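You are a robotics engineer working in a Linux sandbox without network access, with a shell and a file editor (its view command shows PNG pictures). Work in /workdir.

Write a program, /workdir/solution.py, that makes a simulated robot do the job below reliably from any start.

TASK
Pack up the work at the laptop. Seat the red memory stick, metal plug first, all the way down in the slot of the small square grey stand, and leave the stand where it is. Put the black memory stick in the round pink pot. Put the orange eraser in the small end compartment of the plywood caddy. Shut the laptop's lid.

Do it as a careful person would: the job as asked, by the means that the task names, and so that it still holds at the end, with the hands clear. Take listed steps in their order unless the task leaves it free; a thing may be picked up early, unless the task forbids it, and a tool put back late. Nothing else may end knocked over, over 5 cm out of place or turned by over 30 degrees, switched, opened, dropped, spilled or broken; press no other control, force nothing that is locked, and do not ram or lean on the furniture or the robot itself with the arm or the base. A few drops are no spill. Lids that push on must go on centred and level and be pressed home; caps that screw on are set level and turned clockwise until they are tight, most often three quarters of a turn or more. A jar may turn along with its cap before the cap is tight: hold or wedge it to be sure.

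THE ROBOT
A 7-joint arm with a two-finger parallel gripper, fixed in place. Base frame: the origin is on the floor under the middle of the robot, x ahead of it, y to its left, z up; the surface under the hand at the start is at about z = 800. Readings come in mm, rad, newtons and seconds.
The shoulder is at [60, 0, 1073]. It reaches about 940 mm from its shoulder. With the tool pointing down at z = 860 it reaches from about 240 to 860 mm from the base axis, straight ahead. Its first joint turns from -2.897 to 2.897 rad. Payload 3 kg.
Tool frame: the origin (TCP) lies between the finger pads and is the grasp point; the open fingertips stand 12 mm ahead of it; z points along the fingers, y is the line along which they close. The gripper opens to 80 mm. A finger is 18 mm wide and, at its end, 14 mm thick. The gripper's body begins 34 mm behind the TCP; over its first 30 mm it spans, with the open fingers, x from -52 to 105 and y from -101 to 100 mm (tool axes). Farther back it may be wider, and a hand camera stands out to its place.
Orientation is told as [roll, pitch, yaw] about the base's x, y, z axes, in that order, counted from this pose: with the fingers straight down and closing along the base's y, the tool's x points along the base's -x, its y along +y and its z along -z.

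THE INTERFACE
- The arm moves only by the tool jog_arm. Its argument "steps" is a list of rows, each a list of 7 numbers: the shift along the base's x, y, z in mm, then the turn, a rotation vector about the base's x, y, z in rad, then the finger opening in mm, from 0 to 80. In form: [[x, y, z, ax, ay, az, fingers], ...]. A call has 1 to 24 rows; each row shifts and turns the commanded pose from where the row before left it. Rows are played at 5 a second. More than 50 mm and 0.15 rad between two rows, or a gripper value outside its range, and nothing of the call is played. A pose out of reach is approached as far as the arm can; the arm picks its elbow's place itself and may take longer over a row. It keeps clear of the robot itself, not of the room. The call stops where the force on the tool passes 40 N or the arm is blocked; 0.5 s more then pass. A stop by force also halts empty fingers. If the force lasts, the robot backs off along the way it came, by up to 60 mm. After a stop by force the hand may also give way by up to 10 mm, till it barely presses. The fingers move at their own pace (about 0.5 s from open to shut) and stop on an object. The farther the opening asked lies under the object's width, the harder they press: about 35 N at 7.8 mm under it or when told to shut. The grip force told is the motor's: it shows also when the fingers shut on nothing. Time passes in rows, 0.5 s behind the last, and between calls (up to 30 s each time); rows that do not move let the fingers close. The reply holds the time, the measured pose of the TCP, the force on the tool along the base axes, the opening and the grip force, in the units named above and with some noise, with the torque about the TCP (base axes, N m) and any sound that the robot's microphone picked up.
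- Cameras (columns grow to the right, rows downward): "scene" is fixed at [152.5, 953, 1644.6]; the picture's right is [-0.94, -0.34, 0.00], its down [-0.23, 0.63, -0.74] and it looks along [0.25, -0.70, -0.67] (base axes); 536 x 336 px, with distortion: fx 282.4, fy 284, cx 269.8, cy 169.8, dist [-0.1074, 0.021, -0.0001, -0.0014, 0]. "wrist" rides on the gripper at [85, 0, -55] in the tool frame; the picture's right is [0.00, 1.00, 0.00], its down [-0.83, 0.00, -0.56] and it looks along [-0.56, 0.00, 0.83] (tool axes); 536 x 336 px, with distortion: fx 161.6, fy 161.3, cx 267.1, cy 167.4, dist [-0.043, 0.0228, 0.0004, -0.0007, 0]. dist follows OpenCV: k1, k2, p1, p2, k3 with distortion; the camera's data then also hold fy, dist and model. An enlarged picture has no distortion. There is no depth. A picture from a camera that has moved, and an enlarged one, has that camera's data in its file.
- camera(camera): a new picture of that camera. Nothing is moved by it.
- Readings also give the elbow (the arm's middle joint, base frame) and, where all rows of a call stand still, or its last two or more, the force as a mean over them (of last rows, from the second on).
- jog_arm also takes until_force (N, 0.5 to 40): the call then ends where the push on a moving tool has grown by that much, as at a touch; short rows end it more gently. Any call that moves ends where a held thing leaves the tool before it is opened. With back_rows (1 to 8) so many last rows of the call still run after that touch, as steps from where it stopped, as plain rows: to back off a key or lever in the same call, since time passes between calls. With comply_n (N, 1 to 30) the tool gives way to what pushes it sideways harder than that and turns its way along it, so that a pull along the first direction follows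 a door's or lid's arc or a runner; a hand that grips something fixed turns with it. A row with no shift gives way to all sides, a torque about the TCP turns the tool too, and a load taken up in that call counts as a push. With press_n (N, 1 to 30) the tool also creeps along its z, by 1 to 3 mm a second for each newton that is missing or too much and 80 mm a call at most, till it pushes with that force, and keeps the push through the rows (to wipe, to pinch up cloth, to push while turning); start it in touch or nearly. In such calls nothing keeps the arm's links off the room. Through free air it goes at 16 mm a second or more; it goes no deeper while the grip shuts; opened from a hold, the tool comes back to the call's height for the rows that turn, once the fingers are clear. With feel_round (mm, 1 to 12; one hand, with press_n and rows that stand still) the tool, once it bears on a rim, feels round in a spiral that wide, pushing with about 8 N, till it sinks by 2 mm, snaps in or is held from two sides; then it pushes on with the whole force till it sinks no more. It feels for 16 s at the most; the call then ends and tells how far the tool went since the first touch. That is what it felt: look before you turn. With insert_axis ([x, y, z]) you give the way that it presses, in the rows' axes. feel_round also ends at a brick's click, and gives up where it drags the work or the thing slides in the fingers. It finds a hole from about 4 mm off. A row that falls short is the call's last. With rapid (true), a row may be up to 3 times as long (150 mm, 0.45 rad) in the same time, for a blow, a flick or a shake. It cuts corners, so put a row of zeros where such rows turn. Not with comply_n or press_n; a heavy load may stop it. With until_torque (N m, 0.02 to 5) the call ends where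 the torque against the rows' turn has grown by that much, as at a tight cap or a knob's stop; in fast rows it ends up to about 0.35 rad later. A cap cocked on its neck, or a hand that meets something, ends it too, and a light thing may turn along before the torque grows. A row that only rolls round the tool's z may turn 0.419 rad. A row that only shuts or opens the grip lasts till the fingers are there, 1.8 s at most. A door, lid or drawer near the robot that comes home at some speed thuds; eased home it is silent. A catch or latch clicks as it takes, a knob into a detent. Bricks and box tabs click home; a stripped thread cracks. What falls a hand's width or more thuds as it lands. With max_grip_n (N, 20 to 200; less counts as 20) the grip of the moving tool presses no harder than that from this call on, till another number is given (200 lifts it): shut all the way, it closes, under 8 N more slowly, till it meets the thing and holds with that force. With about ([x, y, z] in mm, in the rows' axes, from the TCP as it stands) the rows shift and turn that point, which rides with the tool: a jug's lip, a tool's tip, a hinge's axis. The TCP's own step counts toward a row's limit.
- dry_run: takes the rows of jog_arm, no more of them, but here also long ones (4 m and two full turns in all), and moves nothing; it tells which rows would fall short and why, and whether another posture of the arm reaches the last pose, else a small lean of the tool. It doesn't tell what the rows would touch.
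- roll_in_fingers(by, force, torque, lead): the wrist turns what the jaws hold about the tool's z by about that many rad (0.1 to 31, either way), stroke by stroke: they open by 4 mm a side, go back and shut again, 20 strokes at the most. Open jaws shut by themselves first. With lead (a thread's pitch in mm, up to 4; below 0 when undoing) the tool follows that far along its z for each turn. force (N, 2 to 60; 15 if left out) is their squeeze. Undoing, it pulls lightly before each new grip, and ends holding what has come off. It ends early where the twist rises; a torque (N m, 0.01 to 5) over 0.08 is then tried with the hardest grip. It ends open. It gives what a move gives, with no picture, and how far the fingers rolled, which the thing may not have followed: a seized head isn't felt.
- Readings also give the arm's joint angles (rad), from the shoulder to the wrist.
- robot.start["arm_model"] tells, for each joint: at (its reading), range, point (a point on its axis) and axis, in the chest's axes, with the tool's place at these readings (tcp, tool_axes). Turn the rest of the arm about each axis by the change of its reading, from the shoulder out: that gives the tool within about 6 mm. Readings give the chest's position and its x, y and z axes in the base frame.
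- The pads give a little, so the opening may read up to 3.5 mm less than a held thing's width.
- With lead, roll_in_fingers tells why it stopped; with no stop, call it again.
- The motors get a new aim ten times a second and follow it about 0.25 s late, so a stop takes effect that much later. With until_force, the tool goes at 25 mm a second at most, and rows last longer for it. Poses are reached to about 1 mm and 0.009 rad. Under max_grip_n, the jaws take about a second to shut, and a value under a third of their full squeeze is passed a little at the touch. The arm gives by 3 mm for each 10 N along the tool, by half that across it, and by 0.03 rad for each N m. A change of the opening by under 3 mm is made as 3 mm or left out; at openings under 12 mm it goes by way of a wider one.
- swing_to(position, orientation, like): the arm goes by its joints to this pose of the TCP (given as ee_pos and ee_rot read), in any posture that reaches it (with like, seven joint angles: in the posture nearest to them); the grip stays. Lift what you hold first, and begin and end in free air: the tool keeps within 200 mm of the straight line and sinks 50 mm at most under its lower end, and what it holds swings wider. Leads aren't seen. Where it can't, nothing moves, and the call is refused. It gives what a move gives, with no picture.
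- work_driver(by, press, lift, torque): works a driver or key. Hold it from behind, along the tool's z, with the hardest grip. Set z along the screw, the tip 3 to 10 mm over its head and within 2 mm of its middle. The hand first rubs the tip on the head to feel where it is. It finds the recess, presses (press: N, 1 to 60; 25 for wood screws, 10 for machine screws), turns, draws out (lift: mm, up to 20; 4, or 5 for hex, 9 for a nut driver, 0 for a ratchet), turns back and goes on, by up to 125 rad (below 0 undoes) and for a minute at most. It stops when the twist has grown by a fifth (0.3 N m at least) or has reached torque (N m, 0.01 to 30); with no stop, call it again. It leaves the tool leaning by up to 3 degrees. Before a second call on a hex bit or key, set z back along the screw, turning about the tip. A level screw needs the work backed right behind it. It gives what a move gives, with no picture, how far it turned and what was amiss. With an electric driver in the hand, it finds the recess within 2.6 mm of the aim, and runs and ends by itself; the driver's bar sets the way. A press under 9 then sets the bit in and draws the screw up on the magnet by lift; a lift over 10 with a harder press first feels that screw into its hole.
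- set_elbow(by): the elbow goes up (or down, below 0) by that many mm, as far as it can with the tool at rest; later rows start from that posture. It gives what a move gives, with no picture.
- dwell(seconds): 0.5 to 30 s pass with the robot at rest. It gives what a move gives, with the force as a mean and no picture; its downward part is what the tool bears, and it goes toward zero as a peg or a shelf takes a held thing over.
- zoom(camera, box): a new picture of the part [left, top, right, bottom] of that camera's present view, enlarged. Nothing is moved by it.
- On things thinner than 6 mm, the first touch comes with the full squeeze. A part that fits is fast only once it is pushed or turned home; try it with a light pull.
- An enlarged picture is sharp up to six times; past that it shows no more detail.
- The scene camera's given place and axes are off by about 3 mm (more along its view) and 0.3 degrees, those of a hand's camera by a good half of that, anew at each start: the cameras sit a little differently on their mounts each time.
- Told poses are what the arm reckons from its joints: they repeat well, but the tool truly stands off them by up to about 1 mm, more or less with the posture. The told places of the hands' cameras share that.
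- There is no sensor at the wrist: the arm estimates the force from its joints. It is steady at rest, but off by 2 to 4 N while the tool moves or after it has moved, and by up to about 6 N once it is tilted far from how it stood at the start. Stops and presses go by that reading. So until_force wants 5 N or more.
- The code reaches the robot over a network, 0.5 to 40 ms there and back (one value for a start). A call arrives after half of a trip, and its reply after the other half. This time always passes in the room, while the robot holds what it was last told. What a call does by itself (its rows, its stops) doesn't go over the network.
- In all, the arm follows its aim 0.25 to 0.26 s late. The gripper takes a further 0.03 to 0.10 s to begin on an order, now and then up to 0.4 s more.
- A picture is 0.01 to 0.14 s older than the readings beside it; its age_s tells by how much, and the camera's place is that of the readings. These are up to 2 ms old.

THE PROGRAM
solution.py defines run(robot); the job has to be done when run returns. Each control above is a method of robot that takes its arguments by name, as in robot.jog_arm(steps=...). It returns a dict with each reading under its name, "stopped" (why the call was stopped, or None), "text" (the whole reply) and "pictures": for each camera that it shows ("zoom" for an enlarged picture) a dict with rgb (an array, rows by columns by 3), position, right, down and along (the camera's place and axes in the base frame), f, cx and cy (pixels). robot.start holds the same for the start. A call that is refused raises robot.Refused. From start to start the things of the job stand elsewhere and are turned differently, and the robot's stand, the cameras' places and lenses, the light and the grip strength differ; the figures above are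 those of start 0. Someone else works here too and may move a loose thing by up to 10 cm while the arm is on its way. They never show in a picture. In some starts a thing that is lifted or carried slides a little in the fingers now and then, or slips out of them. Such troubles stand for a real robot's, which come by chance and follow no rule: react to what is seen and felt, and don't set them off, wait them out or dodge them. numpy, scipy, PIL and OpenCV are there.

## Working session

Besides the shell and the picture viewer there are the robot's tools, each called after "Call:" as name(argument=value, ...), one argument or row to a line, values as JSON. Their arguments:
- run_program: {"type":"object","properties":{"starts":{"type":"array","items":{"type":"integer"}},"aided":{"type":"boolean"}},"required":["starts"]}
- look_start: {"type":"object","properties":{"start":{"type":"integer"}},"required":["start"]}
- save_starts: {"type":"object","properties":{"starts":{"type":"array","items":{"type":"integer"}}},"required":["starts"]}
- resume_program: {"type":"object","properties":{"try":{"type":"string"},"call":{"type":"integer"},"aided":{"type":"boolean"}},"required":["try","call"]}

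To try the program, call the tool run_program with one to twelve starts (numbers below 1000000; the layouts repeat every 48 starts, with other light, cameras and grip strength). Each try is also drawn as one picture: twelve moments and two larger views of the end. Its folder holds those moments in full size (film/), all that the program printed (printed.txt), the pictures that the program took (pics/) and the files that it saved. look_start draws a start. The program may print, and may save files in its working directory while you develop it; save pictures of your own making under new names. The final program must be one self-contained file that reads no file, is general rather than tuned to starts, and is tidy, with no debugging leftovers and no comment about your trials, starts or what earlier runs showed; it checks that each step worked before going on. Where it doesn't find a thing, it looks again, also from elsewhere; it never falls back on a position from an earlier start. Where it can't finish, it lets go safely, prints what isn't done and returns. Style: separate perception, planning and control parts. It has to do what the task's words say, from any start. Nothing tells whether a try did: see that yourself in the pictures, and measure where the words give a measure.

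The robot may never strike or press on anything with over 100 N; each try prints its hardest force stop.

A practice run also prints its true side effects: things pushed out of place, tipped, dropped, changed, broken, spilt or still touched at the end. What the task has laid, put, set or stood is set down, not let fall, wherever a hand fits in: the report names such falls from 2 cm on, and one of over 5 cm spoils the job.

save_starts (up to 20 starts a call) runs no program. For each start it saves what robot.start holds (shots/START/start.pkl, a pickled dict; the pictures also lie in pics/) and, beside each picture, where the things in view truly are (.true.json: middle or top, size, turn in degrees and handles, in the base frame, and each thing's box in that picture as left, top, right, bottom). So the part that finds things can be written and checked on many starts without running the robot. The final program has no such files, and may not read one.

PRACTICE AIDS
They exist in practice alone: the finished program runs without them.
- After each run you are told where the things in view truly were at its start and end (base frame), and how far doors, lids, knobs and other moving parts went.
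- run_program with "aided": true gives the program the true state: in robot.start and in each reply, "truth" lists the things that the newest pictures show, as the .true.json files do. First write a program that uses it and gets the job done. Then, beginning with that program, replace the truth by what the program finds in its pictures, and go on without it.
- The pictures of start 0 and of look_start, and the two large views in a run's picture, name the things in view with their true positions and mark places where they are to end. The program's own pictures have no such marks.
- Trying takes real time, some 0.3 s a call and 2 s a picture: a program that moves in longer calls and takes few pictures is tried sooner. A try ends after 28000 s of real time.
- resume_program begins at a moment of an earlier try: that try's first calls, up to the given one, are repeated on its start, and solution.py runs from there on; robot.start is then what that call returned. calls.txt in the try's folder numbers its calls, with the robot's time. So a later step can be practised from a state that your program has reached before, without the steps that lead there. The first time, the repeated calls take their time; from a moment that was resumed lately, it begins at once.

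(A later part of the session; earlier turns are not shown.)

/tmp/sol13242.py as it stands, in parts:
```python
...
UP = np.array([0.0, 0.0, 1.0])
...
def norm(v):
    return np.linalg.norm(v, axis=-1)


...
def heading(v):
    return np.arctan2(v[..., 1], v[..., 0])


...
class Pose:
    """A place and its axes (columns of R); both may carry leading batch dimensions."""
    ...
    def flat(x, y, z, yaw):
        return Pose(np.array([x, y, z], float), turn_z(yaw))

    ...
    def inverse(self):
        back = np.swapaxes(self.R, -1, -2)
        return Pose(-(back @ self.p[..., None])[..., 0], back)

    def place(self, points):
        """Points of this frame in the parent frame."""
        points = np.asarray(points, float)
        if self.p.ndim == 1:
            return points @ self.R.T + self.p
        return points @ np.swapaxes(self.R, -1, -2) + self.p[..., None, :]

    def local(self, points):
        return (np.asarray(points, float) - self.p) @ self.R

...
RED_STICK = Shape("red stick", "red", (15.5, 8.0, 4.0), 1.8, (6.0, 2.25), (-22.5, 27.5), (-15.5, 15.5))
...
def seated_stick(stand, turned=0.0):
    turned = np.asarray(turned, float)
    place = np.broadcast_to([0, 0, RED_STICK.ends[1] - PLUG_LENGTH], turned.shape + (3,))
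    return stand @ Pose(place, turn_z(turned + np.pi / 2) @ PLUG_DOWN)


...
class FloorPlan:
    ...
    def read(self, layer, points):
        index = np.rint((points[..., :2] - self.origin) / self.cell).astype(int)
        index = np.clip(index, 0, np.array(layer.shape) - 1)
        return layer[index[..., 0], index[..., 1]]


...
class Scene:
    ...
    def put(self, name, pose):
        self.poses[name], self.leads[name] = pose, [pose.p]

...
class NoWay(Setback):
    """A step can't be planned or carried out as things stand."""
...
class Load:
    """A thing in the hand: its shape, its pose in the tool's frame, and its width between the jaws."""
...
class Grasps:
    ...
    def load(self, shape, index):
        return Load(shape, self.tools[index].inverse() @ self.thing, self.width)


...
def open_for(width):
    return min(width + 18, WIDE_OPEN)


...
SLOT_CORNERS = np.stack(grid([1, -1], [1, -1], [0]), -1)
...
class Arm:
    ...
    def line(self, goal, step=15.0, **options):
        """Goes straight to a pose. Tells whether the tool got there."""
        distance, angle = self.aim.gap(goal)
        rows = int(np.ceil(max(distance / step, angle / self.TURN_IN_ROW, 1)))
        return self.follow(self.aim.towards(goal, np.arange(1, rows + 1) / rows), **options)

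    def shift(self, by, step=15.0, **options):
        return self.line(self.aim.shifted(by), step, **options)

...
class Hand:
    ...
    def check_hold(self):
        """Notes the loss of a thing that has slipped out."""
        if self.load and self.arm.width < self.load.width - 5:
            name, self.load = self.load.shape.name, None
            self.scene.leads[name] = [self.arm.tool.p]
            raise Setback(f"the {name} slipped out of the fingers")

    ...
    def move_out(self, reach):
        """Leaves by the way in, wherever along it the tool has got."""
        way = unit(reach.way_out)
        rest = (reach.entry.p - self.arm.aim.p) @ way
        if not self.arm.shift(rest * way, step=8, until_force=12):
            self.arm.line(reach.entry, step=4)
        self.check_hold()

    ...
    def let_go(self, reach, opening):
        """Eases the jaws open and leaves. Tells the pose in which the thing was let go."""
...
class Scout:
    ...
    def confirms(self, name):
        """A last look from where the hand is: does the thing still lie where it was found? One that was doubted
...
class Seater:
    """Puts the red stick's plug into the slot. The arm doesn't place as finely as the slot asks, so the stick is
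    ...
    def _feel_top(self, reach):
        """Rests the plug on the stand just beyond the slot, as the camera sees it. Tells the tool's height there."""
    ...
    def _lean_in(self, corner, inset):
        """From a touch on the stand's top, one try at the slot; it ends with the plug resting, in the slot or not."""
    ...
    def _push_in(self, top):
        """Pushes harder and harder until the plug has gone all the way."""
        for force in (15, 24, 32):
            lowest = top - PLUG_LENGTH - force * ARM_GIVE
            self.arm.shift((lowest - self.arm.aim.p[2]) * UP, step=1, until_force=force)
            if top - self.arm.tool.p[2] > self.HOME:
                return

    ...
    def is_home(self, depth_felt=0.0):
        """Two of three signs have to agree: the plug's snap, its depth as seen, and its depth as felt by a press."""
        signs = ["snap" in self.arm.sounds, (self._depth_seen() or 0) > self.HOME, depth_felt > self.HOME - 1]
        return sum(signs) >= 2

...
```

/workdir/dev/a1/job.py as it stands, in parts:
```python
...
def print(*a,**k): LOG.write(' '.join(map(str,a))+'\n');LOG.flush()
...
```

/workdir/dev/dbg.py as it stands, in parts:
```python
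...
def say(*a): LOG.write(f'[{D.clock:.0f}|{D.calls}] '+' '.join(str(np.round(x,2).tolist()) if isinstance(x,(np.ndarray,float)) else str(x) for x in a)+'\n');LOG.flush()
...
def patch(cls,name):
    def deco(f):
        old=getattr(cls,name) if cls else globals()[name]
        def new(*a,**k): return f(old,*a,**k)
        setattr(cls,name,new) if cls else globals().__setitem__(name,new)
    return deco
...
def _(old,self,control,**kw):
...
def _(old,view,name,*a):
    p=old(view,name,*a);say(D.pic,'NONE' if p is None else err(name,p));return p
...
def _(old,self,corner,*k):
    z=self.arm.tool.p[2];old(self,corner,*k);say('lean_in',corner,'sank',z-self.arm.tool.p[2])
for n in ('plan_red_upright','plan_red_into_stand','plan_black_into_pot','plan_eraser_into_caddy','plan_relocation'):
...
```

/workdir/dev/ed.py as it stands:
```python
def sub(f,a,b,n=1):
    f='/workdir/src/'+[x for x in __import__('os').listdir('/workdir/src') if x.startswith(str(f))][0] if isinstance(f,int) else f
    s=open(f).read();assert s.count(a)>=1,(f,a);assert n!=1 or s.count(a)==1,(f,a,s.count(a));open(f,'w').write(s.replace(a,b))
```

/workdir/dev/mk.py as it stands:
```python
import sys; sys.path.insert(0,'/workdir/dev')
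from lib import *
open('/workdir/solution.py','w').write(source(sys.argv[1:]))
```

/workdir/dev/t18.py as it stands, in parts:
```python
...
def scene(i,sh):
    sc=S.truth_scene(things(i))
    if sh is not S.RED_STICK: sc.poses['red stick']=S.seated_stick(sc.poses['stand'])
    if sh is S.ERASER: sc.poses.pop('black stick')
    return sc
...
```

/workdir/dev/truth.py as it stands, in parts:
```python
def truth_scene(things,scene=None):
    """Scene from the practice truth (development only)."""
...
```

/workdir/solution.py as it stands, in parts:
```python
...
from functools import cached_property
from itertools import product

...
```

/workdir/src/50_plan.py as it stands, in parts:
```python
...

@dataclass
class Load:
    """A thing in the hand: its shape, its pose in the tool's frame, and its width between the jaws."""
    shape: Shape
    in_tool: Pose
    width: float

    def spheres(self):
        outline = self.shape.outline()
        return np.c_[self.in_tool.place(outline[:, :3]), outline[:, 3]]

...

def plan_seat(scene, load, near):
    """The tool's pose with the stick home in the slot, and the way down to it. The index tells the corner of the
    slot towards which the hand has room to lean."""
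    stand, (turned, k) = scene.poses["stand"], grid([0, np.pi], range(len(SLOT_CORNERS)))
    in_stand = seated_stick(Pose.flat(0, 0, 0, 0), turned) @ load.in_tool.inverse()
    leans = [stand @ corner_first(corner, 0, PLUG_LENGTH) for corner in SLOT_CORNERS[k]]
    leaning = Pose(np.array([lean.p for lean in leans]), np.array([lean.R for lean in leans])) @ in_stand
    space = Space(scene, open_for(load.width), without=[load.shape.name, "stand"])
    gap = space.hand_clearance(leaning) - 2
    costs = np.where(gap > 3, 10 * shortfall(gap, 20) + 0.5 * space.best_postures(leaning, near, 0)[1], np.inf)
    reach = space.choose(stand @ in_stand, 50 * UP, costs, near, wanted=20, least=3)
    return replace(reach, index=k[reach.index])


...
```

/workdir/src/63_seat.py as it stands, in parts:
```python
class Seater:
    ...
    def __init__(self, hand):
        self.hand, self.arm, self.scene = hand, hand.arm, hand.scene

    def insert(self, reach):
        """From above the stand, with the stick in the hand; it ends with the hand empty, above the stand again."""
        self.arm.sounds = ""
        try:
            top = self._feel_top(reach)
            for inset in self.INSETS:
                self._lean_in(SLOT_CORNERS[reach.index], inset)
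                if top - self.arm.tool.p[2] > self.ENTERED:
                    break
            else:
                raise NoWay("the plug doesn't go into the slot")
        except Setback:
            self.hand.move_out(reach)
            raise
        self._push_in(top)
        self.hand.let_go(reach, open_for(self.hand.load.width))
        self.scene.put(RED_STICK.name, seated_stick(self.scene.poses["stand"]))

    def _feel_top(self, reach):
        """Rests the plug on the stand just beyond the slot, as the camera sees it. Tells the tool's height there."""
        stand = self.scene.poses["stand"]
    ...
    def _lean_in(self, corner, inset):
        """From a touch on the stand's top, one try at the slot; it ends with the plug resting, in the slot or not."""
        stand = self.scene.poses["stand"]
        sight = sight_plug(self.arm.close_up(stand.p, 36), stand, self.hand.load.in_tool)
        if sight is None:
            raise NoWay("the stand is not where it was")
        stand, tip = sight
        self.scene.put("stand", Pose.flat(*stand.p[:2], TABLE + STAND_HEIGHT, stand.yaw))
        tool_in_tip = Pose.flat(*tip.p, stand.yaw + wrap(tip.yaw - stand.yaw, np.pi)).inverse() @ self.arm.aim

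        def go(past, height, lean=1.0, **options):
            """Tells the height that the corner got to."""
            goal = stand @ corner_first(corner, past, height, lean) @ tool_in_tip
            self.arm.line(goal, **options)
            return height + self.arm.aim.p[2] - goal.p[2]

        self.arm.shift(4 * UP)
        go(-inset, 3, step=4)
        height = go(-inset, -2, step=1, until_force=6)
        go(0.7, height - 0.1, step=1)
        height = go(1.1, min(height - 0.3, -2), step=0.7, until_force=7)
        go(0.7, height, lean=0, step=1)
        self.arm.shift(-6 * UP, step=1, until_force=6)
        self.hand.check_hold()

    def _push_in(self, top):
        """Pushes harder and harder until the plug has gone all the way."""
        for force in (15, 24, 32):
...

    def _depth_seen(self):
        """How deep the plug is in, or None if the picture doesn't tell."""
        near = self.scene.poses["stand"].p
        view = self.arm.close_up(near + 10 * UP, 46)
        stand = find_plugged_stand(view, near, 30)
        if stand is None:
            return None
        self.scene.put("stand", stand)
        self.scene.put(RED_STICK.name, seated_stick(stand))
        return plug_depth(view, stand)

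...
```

```bash
cd /workdir && cp -r src dev/src_050 && python3 - <<'EOF'
import sys
sys.path.insert(0,'dev')
from ed import *
sub(10, "from itertools import product", "from itertools import cycle, product")
sub(50, '''def plan_seat(scene, load, near):
    """The tool's pose with the stick home in the slot, and the way down to it. The index tells the corner of the
    slot towards which the hand has room to lean."""
''', '''@dataclass
class Seat(Reach):
    """A reach into the slot, with the corners towards which the hand has room to lean, in the order to try them."""
    corners: np.ndarray


def plan_seat(scene, load, near):
    """The tool's pose with the stick home in the slot, and the way down to it. The best corner is followed by the
    opposite one, so that their pulls on the stand cancel."""
''')
sub(50, '''    return replace(reach, index=k[reach.index])
''', '''    order = reach.index ^ np.array([0, 3, 1, 2])
    return Seat(**vars(reach), corners=SLOT_CORNERS[k[order[costs[order] < costs[reach.index] + 5]]])
''')
sub(63, '''        self.hand, self.arm, self.scene = hand, hand.arm, hand.scene

    def insert(self, reach):
        """From above the stand, with the stick in the hand; it ends with the hand empty, above the stand again."""
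        self.arm.sounds = ""
        try:
            top = self._feel_top(reach)
            for inset in self.INSETS:
                self._lean_in(SLOT_CORNERS[reach.index], inset)
                if top - self.arm.tool.p[2] > self.ENTERED:
                    break
            else:
                raise NoWay("the plug doesn't go into the slot")
        except Setback:
            self.hand.move_out(reach)
            raise
        self._push_in(top)
        self.hand.let_go(reach, open_for(self.hand.load.width))
''', '''        self.hand, self.arm, self.scene = hand, hand.arm, hand.scene
        self.dragged = np.zeros(3)      # how far tries that were given up have drawn the stand from its spot

    def insert(self, seat):
        """From above the stand, with the stick in the hand; it ends with the hand empty, above the stand again."""
        self.arm.sounds, spot = "", self.scene.poses["stand"].p - self.dragged
        try:
            top = self._feel_top(seat)
            for inset, corner in zip(self.INSETS, cycle(seat.corners)):
                tip_in_tool = self._lean_in(corner, inset)
                if top - self.arm.tool.p[2] > self.ENTERED:
                    break
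            else:
                raise NoWay("the plug doesn't go into the slot")
        except Setback:
            self.dragged = self.scene.poses["stand"].p - spot
            self.hand.move_out(seat)
            raise
        self._push_in(top)
        self._slide_back(spot, self.arm.tool.place(tip_in_tool))
        self.hand.let_go(seat, open_for(self.hand.load.width))
''')
sub(63, '''        """From a touch on the stand's top, one try at the slot; it ends with the plug resting, in the slot or not."""
''', '''        """From a touch on the stand's top, one try at the slot; it ends with the plug resting, in the slot or not.
        Tells where the plug's tip was seen in the tool's frame."""
''')
sub(63, '''        stand, tip = sight
''', '''        stand, tip = sight
        tip_in_tool = self.arm.tool.local(tip.p)
''')
sub(63, '''        self.arm.shift(-6 * UP, step=1, until_force=6)
        self.hand.check_hold()

''', '''        self.arm.shift(-6 * UP, step=1, until_force=6)
        self.hand.check_hold()
        return tip_in_tool

''')
sub(63, '''    def _depth_seen(self):
''', '''    def _slide_back(self, spot, slot):
        """Feeling for the slot draws the stand along a little. The seated stick is the handle to bring it back."""
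        way_back = (spot - slot) * [1, 1, 0]
        if norm(way_back) > 3:
            self.arm.line(self.arm.tool)
            self.arm.shift(way_back, step=2, until_force=8)
        self.dragged = np.zeros(3)
        self.scene.put("stand", Pose(spot, self.scene.poses["stand"].R))

    def _depth_seen(self):
''')
s=open('dev/dbg.py').read()
s=s.replace("z=self.arm.tool.p[2];old(self,corner,*k);say('lean_in',corner,'sank',z-self.arm.tool.p[2])","z=self.arm.tool.p[2];r=old(self,corner,*k);say('lean_in',corner,'sank',z-self.arm.tool.p[2]);return r\n@patch(Seater,'_slide_back')\ndef _(old,self,spot,slot):\n    p=self.arm.tool.p;old(self,spot,slot);say('slide',(spot-slot)[:2],'went',self.arm.tool.p-p)")
open('dev/dbg.py','w').write(s)
EOF
cat > dev/seattest.py <<'EOF'
def MAIN(job):
    """Resumed with the stick in the hand, above the stand (development only)."""
    import json
    ts=truth_scene(list(D.T.values()));job.scene.plan,job.scene.wall_fittings=ts.plan,ts.wall_fittings
    for n,p in ts.poses.items():
        if n!='red stick': job.scene.put(n,p)
    arm=job.arm;arm.camera_offset=np.array([-0.5,1.51,1.13]);arm.opening=0.;tool=arm.tool
    st=job.scene.poses['stand']
    stick=Pose(tool.p+3.5*tool.R[:,2]-10*UP,seated_stick(Pose.flat(0,0,0,heading(tool.R[:,1]))).R)
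    job.hand.load=Load(RED_STICK,tool.inverse()@stick,16.)
    seat=plan_seat(job.scene,job.hand.load,arm.joints);say('corners',seat.corners,seat.tool.p-tool.p)
    CORNERS and setattr(seat,'corners',np.array([[*c,0] for c in CORNERS]))
    job.scout.confirms('stand')
    arm.line(seat.entry)
    for k in range(2):
        try: job.seater.insert(seat);break
        except Setback as e: say('setback',e)
    return job.seater.is_home()
CORNERS=None
EOF
python3 dev/mk.py truth.py dbg.py seattest.py && python3 -c "import solution" && rm -f log.txt; grep -n "class Load" -A8 src/*.py | head -20; cat dev/truth.py | head -40
```

```text
src/50_plan.py:23:class Load:
src/50_plan.py-24-    """A thing in the hand: its shape, its pose in the tool's frame, and its width between the jaws."""
src/50_plan.py-25-    shape: Shape
src/50_plan.py-26-    in_tool: Pose
src/50_plan.py-27-    width: float
src/50_plan.py-28-
src/50_plan.py-29-    def spheres(self):
src/50_plan.py-30-        outline = self.shape.outline()
src/50_plan.py-31-        return np.c_[self.in_tool.place(outline[:, :3]), outline[:, 3]]
def truth_scene(things,scene=None):
    """Scene from the practice truth (development only)."""
    scene=scene or Scene();T={t['name']:t for t in things};P=scene.poses
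    for n,sh in (('red memory stick',RED_STICK),('memory stick',BLACK_STICK)):
        if n in T:
            t=T[n];R=turn_z(rad(t['yaw']+90))@(np.eye(3) if t['tilt']>45 else PLUG_DOWN)
            P[sh.name]=Pose(np.array(t['centre'])-R@sh.middle,R)
    if 'eraser' in T:
        t=T['eraser'];R=turn_z(rad(t['yaw']));P['eraser']=Pose(np.array(t['centre'])-R@ERASER.middle,R)
    for n,k,z in (('memory stick stand','stand',816),('printed pot','pot',800),('plywood caddy','caddy',800)):
        if n in T: P[k]=Pose.flat(*T[n]['centre'][:2],z,rad(T[n]['yaw']))
    if 'laptop lid' in T:
        L=T['laptop lid'];P['laptop']=Pose.flat(*L['pivot'],np.arctan2(-L['axis'][0],L['axis'][1]));scene.lid_angle=rad(L['now'])
        P['bench']=P['laptop']@Pose.flat(385,0,-12,0)
        if scene.plan is None:
            scene.wall_fittings=[Box.spanning(P['laptop'],(319,376,98),(385,466,196))]+[Box.spanning(P['bench'],(-d,575,a),(0,2000,b)) for a,_,b,d in WALL_BANDS[1:]]
            o=np.array([-500.,-900]);x,y=np.meshgrid(o[0]+5*np.arange(340),o[1]+5*np.arange(420),indexing='ij')
            u,v,_=np.moveaxis(P['laptop'].local(np.stack([x,y,0*x],-1)),-1,0)
            flat=((abs(u-36)<120)&(abs(v-442)<123))|((abs(u-50)<120)&(abs(v-820)<123));low=((abs(u+3)<50)&(abs(v-617)<35))
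            tall=(u>175)&(v>570)&(u<385)
            D=lambda m:5*ndimage.distance_transform_edt(~m)
            scene.plan=FloorPlan(o,5.,D(flat|low|tall|(u<-337)|(u>385)),[(D(low),838.),(D(tall),905.),(D((v<-450)&(u>-250)),1400.)])
    return scene
```

Call:
resume_program(
  try="050_start44",
  call=143,
  aided=true,
)

```text
start 44: the program ran to its end; ended at 240 s after 21 calls; force stops 0; side effects: none; picture: runs/052_start44/film.png
truly, at the start (base frame, mm): red memory stick middle [308.0, 252.0, 804.0], turned -45.0 degrees; memory stick stand middle [390.0, 47.0, 808.0], turned -115.0 degrees; memory stick middle [209.0, 323.0, 804.0], turned -45.0 degrees; printed pot middle [324.0, 347.0, 822.0], turned -58.0 degrees; eraser middle [679.0, 387.0, 806.0], turned 76.0 degrees; plywood caddy middle [703.0, 567.0, 833.0], turned 140.0 degrees; laptop lid middle [755.0, 138.0, 919.0], turned to 100.0 degrees (shut 0.0, open 125.0)
truly, at the end (base frame, mm): red memory stick middle [390.0, 46.0, 830.0], turned -115.0 degrees; memory stick stand middle [389.0, 46.0, 808.0], turned -114.0 degrees; memory stick middle [209.0, 323.0, 804.0], turned -45.0 degrees; printed pot middle [324.0, 347.0, 822.0], turned -58.0 degrees; eraser middle [679.0, 387.0, 806.0], turned 76.0 degrees; plywood caddy middle [703.0, 567.0, 833.0], turned 140.0 degrees; laptop lid middle [755.0, 138.0, 919.0], turned to 100.0 degrees (shut 0.0, open 125.0); laptop middle [665.0, 48.0, 805.0], turned -45.0 degrees; clean print sheet middle [454.0, 462.0, 801.0], turned -45.0 degrees
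truly, parts that move: laptop lid turns from 0 (shut) to 125 (open) degrees: 100 at the start, 100 to 100 on the way, 100 at the end; pliers handle turns from 0 (shut) to 28 (open) degrees: 0 at the start, 0 to 0 on the way, 0 at the end
True
```

```bash
cd /workdir && cut -c1-200 runs/052_start44/log.txt; sed -i 's/^CORNERS=None/CORNERS=[(1,-1)]/' dev/seattest.py && python3 dev/mk.py truth.py dbg.py seattest.py
```

```text
[212|1] corners [[-1, 1, 0], [1, -1, 0], [-1, -1, 0], [1, 1, 0]] [-0.21, -0.88, -50.0]
[217|6] v003_lean_in_ [-1.25, -9.92] -0.46 z 857.1 lag [-0.35, -0.22]
[227|13] lean_in [-1, 1, 0] sank 2.4
[227|13] entered 2.4 lag [-0.46, -0.22]
[233|15] heard snap
[233|15] pushed 11.1 None
[235|17] slide [-2.8, -1.22] went [-2.7, -1.7, -0.2]
[235|17] let go red stick [-1.19, -0.42, 0.8]
[240|21] v004_depth_seen_ 11.2
[240|21] is_home snap True
[240|21] END True cpu 0.4
```

Call:
resume_program(
  try="050_start44",
  call=143,
  aided=true,
)

```text
start 44: the program ran to its end; ended at 238 s after 19 calls; force stops 0; side effects: none; picture: runs/053_start44/film.png
truly, at the start (base frame, mm): red memory stick middle [308.0, 252.0, 804.0], turned -45.0 degrees; memory stick stand middle [390.0, 47.0, 808.0], turned -115.0 degrees; memory stick middle [209.0, 323.0, 804.0], turned -45.0 degrees; printed pot middle [324.0, 347.0, 822.0], turned -58.0 degrees; eraser middle [679.0, 387.0, 806.0], turned 76.0 degrees; plywood caddy middle [703.0, 567.0, 833.0], turned 140.0 degrees; laptop lid middle [755.0, 138.0, 919.0], turned to 100.0 degrees (shut 0.0, open 125.0)
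truly, at the end (base frame, mm): red memory stick middle [389.0, 47.0, 830.0], turned -115.0 degrees; memory stick stand middle [389.0, 47.0, 808.0], turned -115.0 degrees; memory stick middle [209.0, 323.0, 804.0], turned -45.0 degrees; printed pot middle [324.0, 347.0, 822.0], turned -58.0 degrees; eraser middle [679.0, 387.0, 806.0], turned 76.0 degrees; plywood caddy middle [703.0, 567.0, 833.0], turned 140.0 degrees; laptop lid middle [755.0, 138.0, 919.0], turned to 100.0 degrees (shut 0.0, open 125.0); laptop middle [665.0, 48.0, 805.0], turned -45.0 degrees; clean print sheet middle [454.0, 462.0, 801.0], turned -45.0 degrees
truly, parts that move: laptop lid turns from 0 (shut) to 125 (open) degrees: 100 at the start, 100 to 100 on the way, 100 at the end
True
```

```bash
cd /workdir && cut -c1-200 runs/053_start44/log.txt; python3 - <<'EOF'
s=open('dev/seattest.py').read()
s=s.replace("CORNERS=[(1,-1)]","CORNERS=None")
s=s.replace("""    for k in range(2):
""","""    job.seater.dragged=np.array([-12.,-9,0])
    for k in range(2):
        job.seater.INSETS=Seater.INSETS if k else (-2.5,)*6
        job.seater.ENTERED=Seater.ENTERED if k else 3
        if k: job.scout.confirms('stand');seat=plan_seat(job.scene,job.hand.load,arm.joints);say('dragged',job.seater.dragged);arm.line(seat.entry)
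""")
open('dev/seattest2.py','w').write(s)
EOF
python3 dev/mk.py truth.py dbg.py seattest2.py
```

```text
[212|1] corners [[-1, 1, 0], [1, -1, 0], [-1, -1, 0], [1, 1, 0]] [-0.31, -0.79, -50.0]
[217|6] v003_lean_in_ [-1.4, -9.8] -0.43 z 857.0 lag [-0.65, 0.2]
[227|13] lean_in [1, -1, 0] sank 2.1
[227|13] entered 2.1 lag [-0.32, 0.38]
[233|15] heard snap
[233|15] pushed 11.1 None
[233|15] slide [-0.19, -0.94] went [0.0, 0.0, 0.0]
[233|15] let go red stick [-1.39, 0.89, 0.9]
[238|19] v004_depth_seen_ 11.6
[238|19] is_home snap True
[238|19] END True cpu 0.34
```

Call:
resume_program(
  try="050_start44",
  call=143,
  aided=true,
)

```text
start 44: the program ran to its end; ended at 305 s after 74 calls; force stops 0; side effects: none; picture: runs/054_start44/film.png
truly, at the start (base frame, mm): red memory stick middle [308.0, 252.0, 804.0], turned -45.0 degrees; memory stick stand middle [390.0, 47.0, 808.0], turned -115.0 degrees; memory stick middle [209.0, 323.0, 804.0], turned -45.0 degrees; printed pot middle [324.0, 347.0, 822.0], turned -58.0 degrees; eraser middle [679.0, 387.0, 806.0], turned 76.0 degrees; plywood caddy middle [703.0, 567.0, 833.0], turned 140.0 degrees; laptop lid middle [755.0, 138.0, 919.0], turned to 100.0 degrees (shut 0.0, open 125.0)
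truly, at the end (base frame, mm): red memory stick middle [402.0, 56.0, 830.0], turned -114.0 degrees; memory stick stand middle [401.0, 56.0, 808.0], turned -114.0 degrees; memory stick middle [209.0, 323.0, 804.0], turned -45.0 degrees; printed pot middle [324.0, 347.0, 822.0], turned -58.0 degrees; eraser middle [679.0, 387.0, 806.0], turned 76.0 degrees; plywood caddy middle [703.0, 567.0, 833.0], turned 140.0 degrees; laptop lid middle [755.0, 138.0, 919.0], turned to 100.0 degrees (shut 0.0, open 125.0); laptop middle [665.0, 48.0, 805.0], turned -45.0 degrees; clean print sheet middle [454.0, 462.0, 801.0], turned -45.0 degrees
truly, parts that move: laptop lid turns from 0 (shut) to 125 (open) degrees: 100 at the start, 100 to 100 on the way, 100 at the end
True
```

```bash
cd /workdir && grep "lean_in \|slide\|setback\|dragged\|is_home" runs/054_start44/log.txt | cut -c1-160; python3 dev/mk.py && awk 'length>120' solution.py | wc -l && python3 -c "import solution; print('ok')" && diff dev/solution_050.py solution.py
```

```text
[227|13] lean_in [-1, 1, 0] sank 0.3
[237|21] lean_in [1, -1, 0] sank -1.8
[246|29] lean_in [-1, -1, 0] sank -0.2
[256|37] lean_in [1, 1, 0] sank 0.3
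[266|45] lean_in [-1, 1, 0] sank 0.0
[276|53] lean_in [1, -1, 0] sank 0.1
[278|54] setback the plug doesn't go into the slot
[278|55] dragged [-9.57, -8.88, 0.0]
[293|66] lean_in [-1, 1, 0] sank 2.6
[300|70] slide [7.41, 8.12] went [7.4, 9.4, 0.1]
[305|74] is_home snap True
0
ok
12c12
< from itertools import product
---
> from itertools import cycle, product
1763a1764,1769
> @dataclass
> class Seat(Reach):
>     """A reach into the slot, with the corners towards which the hand has room to lean, in the order to try them."""
>     corners: np.ndarray
> 
> 
1765,1766c1771,1772
<     """The tool's pose with the stick home in the slot, and the way down to it. The index tells the corner of the
<     slot towards which the hand has room to lean."""
---
>     """The tool's pose with the stick home in the slot, and the way down to it. The best corner is followed by the
>     opposite one, so that their pulls on the stand cancel."""
1775c1781,1782
<     return replace(reach, index=k[reach.index])
---
>     order = reach.index ^ np.array([0, 3, 1, 2])
>     return Seat(**vars(reach), corners=SLOT_CORNERS[k[order[costs[order] < costs[reach.index] + 5]]])
2285a2293
>         self.dragged = np.zeros(3)      # how far tries that were given up have drawn the stand from its spot
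2287c2295
<     def insert(self, reach):
---
>     def insert(self, seat):
2289c2297
<         self.arm.sounds = ""
---
>         self.arm.sounds, spot = "", self.scene.poses["stand"].p - self.dragged
2291,2293c2299,2301
<             top = self._feel_top(reach)
<             for inset in self.INSETS:
<                 self._lean_in(SLOT_CORNERS[reach.index], inset)
---
>             top = self._feel_top(seat)
>             for inset, corner in zip(self.INSETS, cycle(seat.corners)):
>                 tip_in_tool = self._lean_in(corner, inset)
2299c2307,2308
<             self.hand.move_out(reach)
---
>             self.dragged = self.scene.poses["stand"].p - spot
>             self.hand.move_out(seat)
2302c2311,2312
<         self.hand.let_go(reach, open_for(self.hand.load.width))
---
>         self._slide_back(spot, self.arm.tool.place(tip_in_tool))
>         self.hand.let_go(seat, open_for(self.hand.load.width))
2317c2327,2328
<         """From a touch on the stand's top, one try at the slot; it ends with the plug resting, in the slot or not."""
---
>         """From a touch on the stand's top, one try at the slot; it ends with the plug resting, in the slot or not.
>         Tells where the plug's tip was seen in the tool's frame."""
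2322a2334
>         tip_in_tool = self.arm.tool.local(tip.p)
2339a2352
>         return tip_in_tool
2347a2361,2369
> 
>     def _slide_back(self, spot, slot):
>         """Feeling for the slot draws the stand along a little. The seated stick is the handle to bring it back."""
>         way_back = (spot - slot) * [1, 1, 0]
>         if norm(way_back) > 3:
>             self.arm.line(self.arm.tool)
>             self.arm.shift(way_back, step=2, until_force=8)
>         self.dragged = np.zeros(3)
>         self.scene.put("stand", Pose(spot, self.scene.poses["stand"].R))
```

Call:
run_program(
  starts=[88,89,90,91,92,93,94,95,165,166,167,168],
  aided=false,
)

```text
start 88: the program ran to its end; ended at 339 s after 215 calls; force stops 0; side effects: eraser was let fall 2 cm into its place; picture: runs/055_start88/film.png
truly, at the start (base frame, mm): red memory stick middle [308.0, 252.0, 804.0], turned -45.0 degrees; memory stick stand middle [442.0, 155.0, 808.0], turned 117.0 degrees; memory stick middle [209.0, 322.0, 804.0], turned -45.0 degrees; printed pot middle [293.0, 392.0, 822.0], turned 64.0 degrees; eraser middle [716.0, 352.0, 806.0], turned -57.0 degrees; plywood caddy middle [775.0, 464.0, 833.0], turned -46.0 degrees; laptop lid middle [755.0, 138.0, 919.0], turned to 100.0 degrees (shut 0.0, open 125.0)
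truly, at the end (base frame, mm): red memory stick middle [443.0, 156.0, 830.0], turned -63.0 degrees; memory stick stand middle [443.0, 156.0, 808.0], turned 117.0 degrees; memory stick middle [295.0, 381.0, 829.0], turned 3.0 degrees; printed pot middle [293.0, 390.0, 822.0], turned 64.0 degrees; eraser middle [850.0, 377.0, 810.0], turned 92.0 degrees; plywood caddy middle [775.0, 464.0, 833.0], turned -46.0 degrees; laptop lid middle [665.0, 48.0, 813.0], turned to -0.0 degrees (shut 0.0, open 125.0); laptop middle [665.0, 48.0, 805.0], turned -45.0 degrees
truly, parts that move: laptop lid turns from 0 (shut) to 125 (open) degrees: 100 at the start, -0 to 100 on the way, -0 at the end; pliers handle turns from 0 (shut) to 28 (open) degrees: 0 at the start, 0 to 0 on the way, 0 at the end
Setbacks on the way: the red stick slipped out of the fingers
The job is done.

start 89: the program ran to its end; ended at 297 s after 184 calls; force stops 0; side effects: none; picture: runs/055_start89/film.png
truly, at the start (base frame, mm): red memory stick middle [190.0, 346.0, 804.0], turned 0.0 degrees; memory stick stand middle [367.0, 523.0, 808.0], turned -87.0 degrees; memory stick middle [70.0, 326.0, 804.0], turned 0.0 degrees; printed pot middle [109.0, 423.0, 822.0], turned -177.0 degrees; eraser middle [414.0, 731.0, 806.0], turned 141.0 degrees; plywood caddy middle [297.0, 878.0, 833.0], turned 179.0 degrees; laptop lid middle [586.0, 581.0, 919.0], turned to 100.0 degrees (shut 0.0, open 125.0)
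truly, at the end (base frame, mm): red memory stick middle [366.0, 523.0, 830.0], turned -86.0 degrees; memory stick stand middle [366.0, 523.0, 808.0], turned -86.0 degrees; memory stick middle [115.0, 415.0, 828.0], turned 38.0 degrees; printed pot middle [110.0, 421.0, 822.0], turned -177.0 degrees; eraser middle [183.0, 847.0, 835.0], turned -74.0 degrees; plywood caddy middle [297.0, 878.0, 833.0], turned 179.0 degrees; laptop lid middle [586.0, 454.0, 813.0], turned to -0.0 degrees (shut 0.0, open 125.0); laptop middle [586.0, 454.0, 805.0], turned 0.0 degrees
truly, parts that move: laptop lid turns from 0 (shut) to 125 (open) degrees: 100 at the start, -0 to 100 on the way, -0 at the end; pliers handle turns from 0 (shut) to 28 (open) degrees: 0 at the start, 0 to 0 on the way, 0 at the end
The job is done.

start 90: the program ran to its end; ended at 254 s after 157 calls; force stops 0; side effects: none; picture: runs/055_start90/film.png
truly, at the start (base frame, mm): red memory stick middle [308.0, 252.0, 804.0], turned -45.0 degrees; memory stick stand middle [303.0, 394.0, 808.0], turned -44.0 degrees; memory stick middle [209.0, 322.0, 804.0], turned -45.0 degrees; printed pot middle [76.0, 586.0, 822.0], turned -23.0 degrees; eraser middle [636.0, 370.0, 806.0], turned -55.0 degrees; plywood caddy middle [761.0, 532.0, 833.0], turned 129.0 degrees; laptop lid middle [755.0, 138.0, 919.0], turned to 100.0 degrees (shut 0.0, open 125.0); laptop middle [665.0, 48.0, 805.0], turned -45.0 degrees
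truly, at the end (base frame, mm): red memory stick middle [303.0, 395.0, 830.0], turned -43.0 degrees; memory stick stand middle [303.0, 395.0, 808.0], turned -43.0 degrees; printed pot middle [73.0, 585.0, 822.0], turned -24.0 degrees; eraser middle [670.0, 602.0, 835.0], turned -66.0 degrees; plywood caddy middle [761.0, 532.0, 833.0], turned 129.0 degrees; laptop lid middle [665.0, 48.0, 813.0], turned to -0.0 degrees (shut 0.0, open 125.0); laptop middle [665.0, 48.0, 805.0], turned -45.0 degrees
truly, parts that move: laptop lid turns from 0 (shut) to 125 (open) degrees: 100 at the start, -0 to 100 on the way, -0 at the end; pliers handle turns from 0 (shut) to 28 (open) degrees: 0 at the start, 0 to 0 on the way, 0 at the end; spray cleaner trigger turns from 0 (shut) to 20 (open) degrees: -0 at the start, -0 to -0 on the way, -0 at the end
The job is done.

start 91: the program ran to its end; ended at 295 s after 193 calls; force stops 0; side effects: none; picture: runs/055_start91/film.png
truly, at the start (base frame, mm): red memory stick middle [308.0, 181.0, 804.0], turned -45.0 degrees; memory stick stand middle [295.0, 322.0, 808.0], turned -89.0 degrees; memory stick middle [209.0, 252.0, 804.0], turned -45.0 degrees; printed pot middle [42.0, 520.0, 822.0], turned -54.0 degrees; eraser middle [542.0, 238.0, 806.0], turned 108.0 degrees; plywood caddy middle [732.0, 353.0, 833.0], turned -141.0 degrees; laptop lid middle [755.0, 67.0, 919.0], turned to 100.0 degrees (shut 0.0, open 125.0); full white filament spool middle [424.0, 735.0, 1273.0], turned -45.0 degrees
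truly, at the end (base frame, mm): red memory stick middle [295.0, 321.0, 830.0], turned -88.0 degrees; memory stick stand middle [295.0, 321.0, 808.0], turned -88.0 degrees; memory stick middle [38.0, 516.0, 823.0], turned -63.0 degrees; printed pot middle [39.0, 518.0, 822.0], turned -52.0 degrees; eraser middle [653.0, 269.0, 810.0], turned -141.0 degrees; plywood caddy middle [732.0, 353.0, 833.0], turned -141.0 degrees; laptop lid middle [665.0, -23.0, 813.0], turned to -0.0 degrees (shut 0.0, open 125.0); laptop middle [665.0, -23.0, 805.0], turned -45.0 degrees; coiled usb lead middle [678.0, 309.0, 866.0], turned -42.0 degrees
truly, parts that move: laptop lid turns from 0 (shut) to 125 (open) degrees: 100 at the start, -0 to 100 on the way, -0 at the end; pliers handle turns from 0 (shut) to 28 (open) degrees: 0 at the start, 0 to 0 on the way, 0 at the end; spray cleaner trigger turns from 0 (shut) to 20 (open) degrees: -0 at the start, -0 to -0 on the way, -0 at the end
The job is done.

start 92: the program ran to its end; ended at 393 s after 242 calls; force stops 0; side effects: none; picture: runs/055_start92/film.png
truly, at the start (base frame, mm): red memory stick middle [308.0, 252.0, 804.0], turned -45.0 degrees; memory stick stand middle [390.0, 47.0, 808.0], turned -115.0 degrees; memory stick middle [209.0, 323.0, 804.0], turned -45.0 degrees; printed pot middle [324.0, 347.0, 822.0], turned -58.0 degrees; eraser middle [679.0, 387.0, 806.0], turned 76.0 degrees; plywood caddy middle [703.0, 567.0, 833.0], turned 140.0 degrees; laptop lid middle [755.0, 138.0, 919.0], turned to 100.0 degrees (shut 0.0, open 125.0)
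truly, at the end (base frame, mm): red memory stick middle [390.0, 47.0, 830.0], turned 65.0 degrees; memory stick stand middle [390.0, 47.0, 808.0], turned -115.0 degrees; printed pot middle [324.0, 345.0, 822.0], turned -57.0 degrees; eraser middle [612.0, 648.0, 835.0], turned 63.0 degrees; plywood caddy middle [703.0, 567.0, 833.0], turned 140.0 degrees; laptop lid middle [665.0, 48.0, 813.0], turned to -0.0 degrees (shut 0.0, open 125.0); laptop middle [665.0, 48.0, 805.0], turned -45.0 degrees
truly, parts that move: laptop lid turns from 0 (shut) to 125 (open) degrees: 100 at the start, -0 to 100 on the way, -0 at the end; pliers handle turns from 0 (shut) to 28 (open) degrees: 0 at the start, 0 to 0 on the way, 0 at the end
Setbacks on the way: the red stick slipped out of the fingers; the red stick slipped out of the fingers; the eraser has been moved; there is no clear way for the arm
The job is done.

start 93: the program ran to its end; ended at 350 s after 236 calls; force stops 0; side effects: none; picture: runs/055_start93/film.png
truly, at the start (base frame, mm): red memory stick middle [237.0, 323.0, 804.0], turned -45.0 degrees; memory stick stand middle [273.0, 188.0, 808.0], turned -127.0 degrees; memory stick middle [138.0, 393.0, 804.0], turned -45.0 degrees; printed pot middle [143.0, 526.0, 822.0], turned -7.0 degrees; eraser middle [676.0, 475.0, 806.0], turned -145.0 degrees; plywood caddy middle [617.0, 689.0, 833.0], turned -45.0 degrees; laptop lid middle [684.0, 209.0, 919.0], turned to 100.0 degrees (shut 0.0, open 125.0); full white filament spool middle [353.0, 877.0, 1273.0], turned -45.0 degrees; sponge middle [233.0, 629.0, 816.0]; clean print sheet middle [384.0, 533.0, 801.0], turned -45.0 degrees
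truly, at the end (base frame, mm): red memory stick middle [276.0, 187.0, 830.0], turned -127.0 degrees; memory stick stand middle [276.0, 187.0, 808.0], turned -127.0 degrees; printed pot middle [145.0, 525.0, 822.0], turned -8.0 degrees; eraser middle [698.0, 610.0, 810.0], turned 86.0 degrees; plywood caddy middle [617.0, 689.0, 833.0], turned -45.0 degrees; laptop lid middle [594.0, 119.0, 813.0], turned to -0.0 degrees (shut 0.0, open 125.0); laptop middle [594.0, 119.0, 805.0], turned -45.0 degrees
truly, parts that move: laptop lid turns from 0 (shut) to 125 (open) degrees: 100 at the start, -0 to 100 on the way, -0 at the end; pliers handle turns from 0 (shut) to 28 (open) degrees: 0 at the start, 0 to 0 on the way, 0 at the end
Setbacks on the way: the red stick slipped out of the fingers; the red stick slipped out of the fingers; the eraser has been moved; the eraser slipped out of the fingers
The job is done.

start 94: the program ran to its end; ended at 263 s after 168 calls; force stops 0; side effects: none; picture: runs/055_start94/film.png
truly, at the start (base frame, mm): red memory stick middle [238.0, 322.0, 804.0], turned -45.0 degrees; memory stick stand middle [151.0, 299.0, 808.0], turned 103.0 degrees; memory stick middle [139.0, 393.0, 804.0], turned -45.0 degrees; printed pot middle [94.0, 462.0, 822.0], turned -106.0 degrees; eraser middle [465.0, 312.0, 806.0], turned 1.0 degrees; plywood caddy middle [566.0, 654.0, 833.0], turned 134.0 degrees; laptop lid middle [684.0, 209.0, 919.0], turned to 100.0 degrees (shut 0.0, open 125.0); full white filament spool middle [354.0, 877.0, 1273.0], turned -45.0 degrees; sponge middle [233.0, 629.0, 816.0]
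truly, at the end (base frame, mm): red memory stick middle [152.0, 300.0, 830.0], turned -77.0 degrees; memory stick stand middle [152.0, 300.0, 808.0], turned 104.0 degrees; printed pot middle [94.0, 462.0, 822.0], turned -106.0 degrees; eraser middle [496.0, 745.0, 810.0], turned -47.0 degrees; plywood caddy middle [566.0, 654.0, 833.0], turned 134.0 degrees; laptop lid middle [594.0, 119.0, 813.0], turned to -0.0 degrees (shut 0.0, open 125.0); laptop middle [594.0, 119.0, 805.0], turned -45.0 degrees
truly, parts that move: laptop lid turns from 0 (shut) to 125 (open) degrees: 100 at the start, -0 to 100 on the way, -0 at the end; pliers handle turns from 0 (shut) to 28 (open) degrees: 0 at the start, 0 to 0 on the way, 0 at the end
Setbacks on the way: the red stick slipped out of the fingers; the eraser slipped out of the fingers
The job is done.

start 95: the program ran to its end; ended at 269 s after 164 calls; force stops 0; side effects: none; picture: runs/055_start95/film.png
truly, at the start (base frame, mm): red memory stick middle [308.0, 252.0, 804.0], turned -45.0 degrees; memory stick stand middle [397.0, 296.0, 808.0], turned -10.0 degrees; memory stick middle [209.0, 323.0, 804.0], turned -45.0 degrees; printed pot middle [32.0, 600.0, 822.0], turned -164.0 degrees; eraser middle [609.0, 386.0, 806.0], turned 41.0 degrees; plywood caddy middle [647.0, 569.0, 833.0], turned -38.0 degrees; laptop lid middle [755.0, 138.0, 919.0], turned to 100.0 degrees (shut 0.0, open 125.0)
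truly, at the end (base frame, mm): red memory stick middle [397.0, 297.0, 830.0], turned -10.0 degrees; memory stick stand middle [396.0, 297.0, 808.0], turned -10.0 degrees; memory stick middle [23.0, 596.0, 829.0], turned -69.0 degrees; printed pot middle [32.0, 600.0, 822.0], turned -164.0 degrees; eraser middle [726.0, 486.0, 824.0], turned 125.0 degrees; plywood caddy middle [647.0, 569.0, 833.0], turned -38.0 degrees; laptop lid middle [665.0, 48.0, 813.0], turned to -0.0 degrees (shut 0.0, open 125.0); laptop middle [665.0, 48.0, 805.0], turned -45.0 degrees
truly, parts that move: laptop lid turns from 0 (shut) to 125 (open) degrees: 100 at the start, -0 to 100 on the way, -0 at the end; pliers handle turns from 0 (shut) to 28 (open) degrees: 0 at the start, 0 to 0 on the way, 0 at the end; spray cleaner trigger turns from 0 (shut) to 20 (open) degrees: -0 at the start, -0 to -0 on the way, -0 at the end
The job is done.

start 165: the program ran to its end; ended at 278 s after 172 calls; force stops 0; side effects: none; picture: runs/055_start165/film.png
truly, at the start (base frame, mm): red memory stick middle [308.0, 181.0, 804.0], turned -45.0 degrees; memory stick stand middle [411.0, 46.0, 808.0], turned -52.0 degrees; memory stick middle [209.0, 252.0, 804.0], turned -45.0 degrees; printed pot middle [317.0, 322.0, 822.0], turned -140.0 degrees; eraser middle [495.0, 120.0, 806.0], turned -22.0 degrees; plywood caddy middle [770.0, 433.0, 833.0], turned -45.0 degrees; laptop lid middle [755.0, 67.0, 919.0], turned to 100.0 degrees (shut 0.0, open 125.0); full white filament spool middle [424.0, 735.0, 1273.0], turned -45.0 degrees
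truly, at the end (base frame, mm): red memory stick middle [412.0, 47.0, 830.0], turned 128.0 degrees; memory stick stand middle [411.0, 47.0, 808.0], turned -52.0 degrees; memory stick middle [309.0, 323.0, 822.0], turned -116.0 degrees; printed pot middle [311.0, 323.0, 822.0], turned -137.0 degrees; eraser middle [842.0, 344.0, 824.0], turned -70.0 degrees; plywood caddy middle [770.0, 433.0, 833.0], turned -45.0 degrees; laptop lid middle [665.0, -23.0, 813.0], turned to -0.0 degrees (shut 0.0, open 125.0); laptop middle [665.0, -23.0, 805.0], turned -45.0 degrees
truly, parts that move: laptop lid turns from 0 (shut) to 125 (open) degrees: 100 at the start, -0 to 100 on the way, -0 at the end; pliers handle turns from 0 (shut) to 28 (open) degrees: 0 at the start, 0 to 0 on the way, 0 at the end
The job is done.

start 166: the program ran to its end; ended at 287 s after 184 calls; force stops 0; side effects: none; picture: runs/055_start166/film.png
truly, at the start (base frame, mm): red memory stick middle [346.0, 210.0, 804.0], turned -90.0 degrees; memory stick stand middle [432.0, 38.0, 808.0], turned 67.0 degrees; memory stick middle [326.0, 330.0, 804.0], turned -90.0 degrees; printed pot middle [429.0, 474.0, 822.0], turned 61.0 degrees; eraser middle [823.0, 15.0, 806.0], turned -11.0 degrees; plywood caddy middle [874.0, 200.0, 833.0], turned -90.0 degrees; laptop lid middle [581.0, -187.0, 919.0], turned to 100.0 degrees (shut 0.0, open 125.0); laptop middle [454.0, -187.0, 805.0], turned -90.0 degrees
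truly, at the end (base frame, mm): red memory stick middle [434.0, 39.0, 830.0], turned -113.0 degrees; memory stick stand middle [434.0, 39.0, 808.0], turned 68.0 degrees; memory stick middle [440.0, 474.0, 829.0], turned 79.0 degrees; printed pot middle [430.0, 474.0, 822.0], turned 60.0 degrees; eraser middle [858.0, 86.0, 824.0], turned -110.0 degrees; plywood caddy middle [874.0, 200.0, 833.0], turned -90.0 degrees; laptop lid middle [454.0, -187.0, 813.0], turned to -0.0 degrees (shut 0.0, open 125.0); laptop middle [454.0, -187.0, 805.0], turned -90.0 degrees
truly, parts that move: laptop lid turns from 0 (shut) to 125 (open) degrees: 100 at the start, -0 to 100 on the way, -0 at the end; pliers handle turns from 0 (shut) to 28 (open) degrees: 0 at the start, 0 to 0 on the way, 0 at the end; spray cleaner trigger turns from 0 (shut) to 20 (open) degrees: -0 at the start, -0 to -0 on the way, -0 at the end
The job is done.

start 167: the program ran to its end; ended at 290 s after 190 calls; force stops 0; side effects: none; picture: runs/055_start167/film.png
truly, at the start (base frame, mm): red memory stick middle [273.0, 216.0, 804.0], turned -45.0 degrees; memory stick stand middle [366.0, 40.0, 808.0], turned -10.0 degrees; memory stick middle [174.0, 287.0, 804.0], turned -45.0 degrees; printed pot middle [212.0, 239.0, 822.0], turned 22.0 degrees; eraser middle [591.0, 267.0, 806.0], turned 70.0 degrees; plywood caddy middle [622.0, 550.0, 833.0], turned 134.0 degrees; laptop lid middle [720.0, 102.0, 919.0], turned to 100.0 degrees (shut 0.0, open 125.0); sponge middle [269.0, 523.0, 816.0]; clean print sheet middle [419.0, 426.0, 801.0], turned -45.0 degrees
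truly, at the end (base frame, mm): red memory stick middle [367.0, 40.0, 830.0], turned -10.0 degrees; memory stick stand middle [367.0, 40.0, 808.0], turned -10.0 degrees; printed pot middle [212.0, 237.0, 822.0], turned 22.0 degrees; eraser middle [536.0, 626.0, 810.0], turned 135.0 degrees; plywood caddy middle [622.0, 550.0, 833.0], turned 134.0 degrees; laptop lid middle [630.0, 13.0, 813.0], turned to -0.0 degrees (shut 0.0, open 125.0); laptop middle [630.0, 13.0, 805.0], turned -45.0 degrees
truly, parts that move: laptop lid turns from 0 (shut) to 125 (open) degrees: 100 at the start, -0 to 100 on the way, -0 at the end; pliers handle turns from 0 (shut) to 28 (open) degrees: 0 at the start, 0 to 0 on the way, 0 at the end
Setbacks on the way: the black stick slipped out of the fingers; the black stick has been moved
The job is done.

start 168: the program ran to its end; ended at 249 s after 159 calls; force stops 0; side effects: eraser was let fall 2 cm into its place; picture: runs/055_start168/film.png
truly, at the start (base frame, mm): red memory stick middle [237.0, 323.0, 804.0], turned -45.0 degrees; memory stick stand middle [407.0, 234.0, 808.0], turned 70.0 degrees; memory stick middle [138.0, 393.0, 804.0], turned -45.0 degrees; printed pot middle [32.0, 591.0, 822.0], turned 173.0 degrees; eraser middle [479.0, 333.0, 806.0], turned 123.0 degrees; plywood caddy middle [695.0, 568.0, 833.0], turned 125.0 degrees; laptop lid middle [684.0, 209.0, 919.0], turned to 100.0 degrees (shut 0.0, open 125.0); sponge middle [233.0, 629.0, 816.0]
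truly, at the end (base frame, mm): red memory stick middle [406.0, 233.0, 830.0], turned -109.0 degrees; memory stick stand middle [406.0, 232.0, 808.0], turned 70.0 degrees; memory stick middle [27.0, 598.0, 829.0], turned -121.0 degrees; printed pot middle [32.0, 592.0, 822.0], turned 173.0 degrees; eraser middle [631.0, 662.0, 810.0], turned 124.0 degrees; plywood caddy middle [695.0, 568.0, 833.0], turned 125.0 degrees; laptop lid middle [594.0, 119.0, 813.0], turned to -0.0 degrees (shut 0.0, open 125.0); laptop middle [594.0, 119.0, 805.0], turned -45.0 degrees
truly, parts that move: laptop lid turns from 0 (shut) to 125 (open) degrees: 100 at the start, -0 to 100 on the way, -0 at the end; pliers handle turns from 0 (shut) to 28 (open) degrees: 0 at the start, 0 to 0 on the way, 0 at the end; spray cleaner trigger turns from 0 (shut) to 20 (open) degrees: -0 at the start, -0 to -0 on the way, -0 at the end
The job is done.
```

```bash
cd /workdir && python3 dev/sheet.py 055 '{"88":[[443,156],[293,390],[850,377]],"89":[[366,523],[110,421],[183,847]],"90":[[303,395],[73,585],[670,602]],"91":[[295,321],[39,518],[653,269]],"92":[[390,47],[324,345],[612,648]],"93":[[276,187],[145,525],[698,610]],"94":[[152,300],[94,462],[496,745]],"95":[[396,297],[32,600],[726,486]],"165":[[411,47],[311,323],[842,344]],"166":[[434,39],[430,474],[858,86]],"167":[[367,40],[212,237],[536,626]],"168":[[406,232],[32,592],[631,662]]}'; cmp solution.py runs/055_start168/solution.py && echo "solution.py is the tested file"; grep -n -i "start [0-9]\|trial\|earlier run\|debug\|TODO\|pickle\|open(" solution.py | grep -v is_open; sed -n 1,22p solution.py
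```

```text
solution.py is the tested file
"""Pack up the work at the laptop.

The red memory stick is seated in its stand, the black one goes into the pot, the eraser
into the end compartment of the caddy, and the laptop's lid is shut.

Parts: geometry, the robot's model, perception, planning, control, and the job itself.
Lengths are in mm and angles in rad, in the robot's base frame unless a name says otherwise.
"""
from contextlib import suppress
from dataclasses import dataclass, field, replace
from functools import cached_property
from itertools import cycle, product

import cv2
import numpy as np
from scipy import ndimage
from scipy.optimize import least_squares
from scipy.sparse.csgraph import dijkstra
from scipy.spatial.transform import Rotation

# ======================================================================================
# Geometry
```

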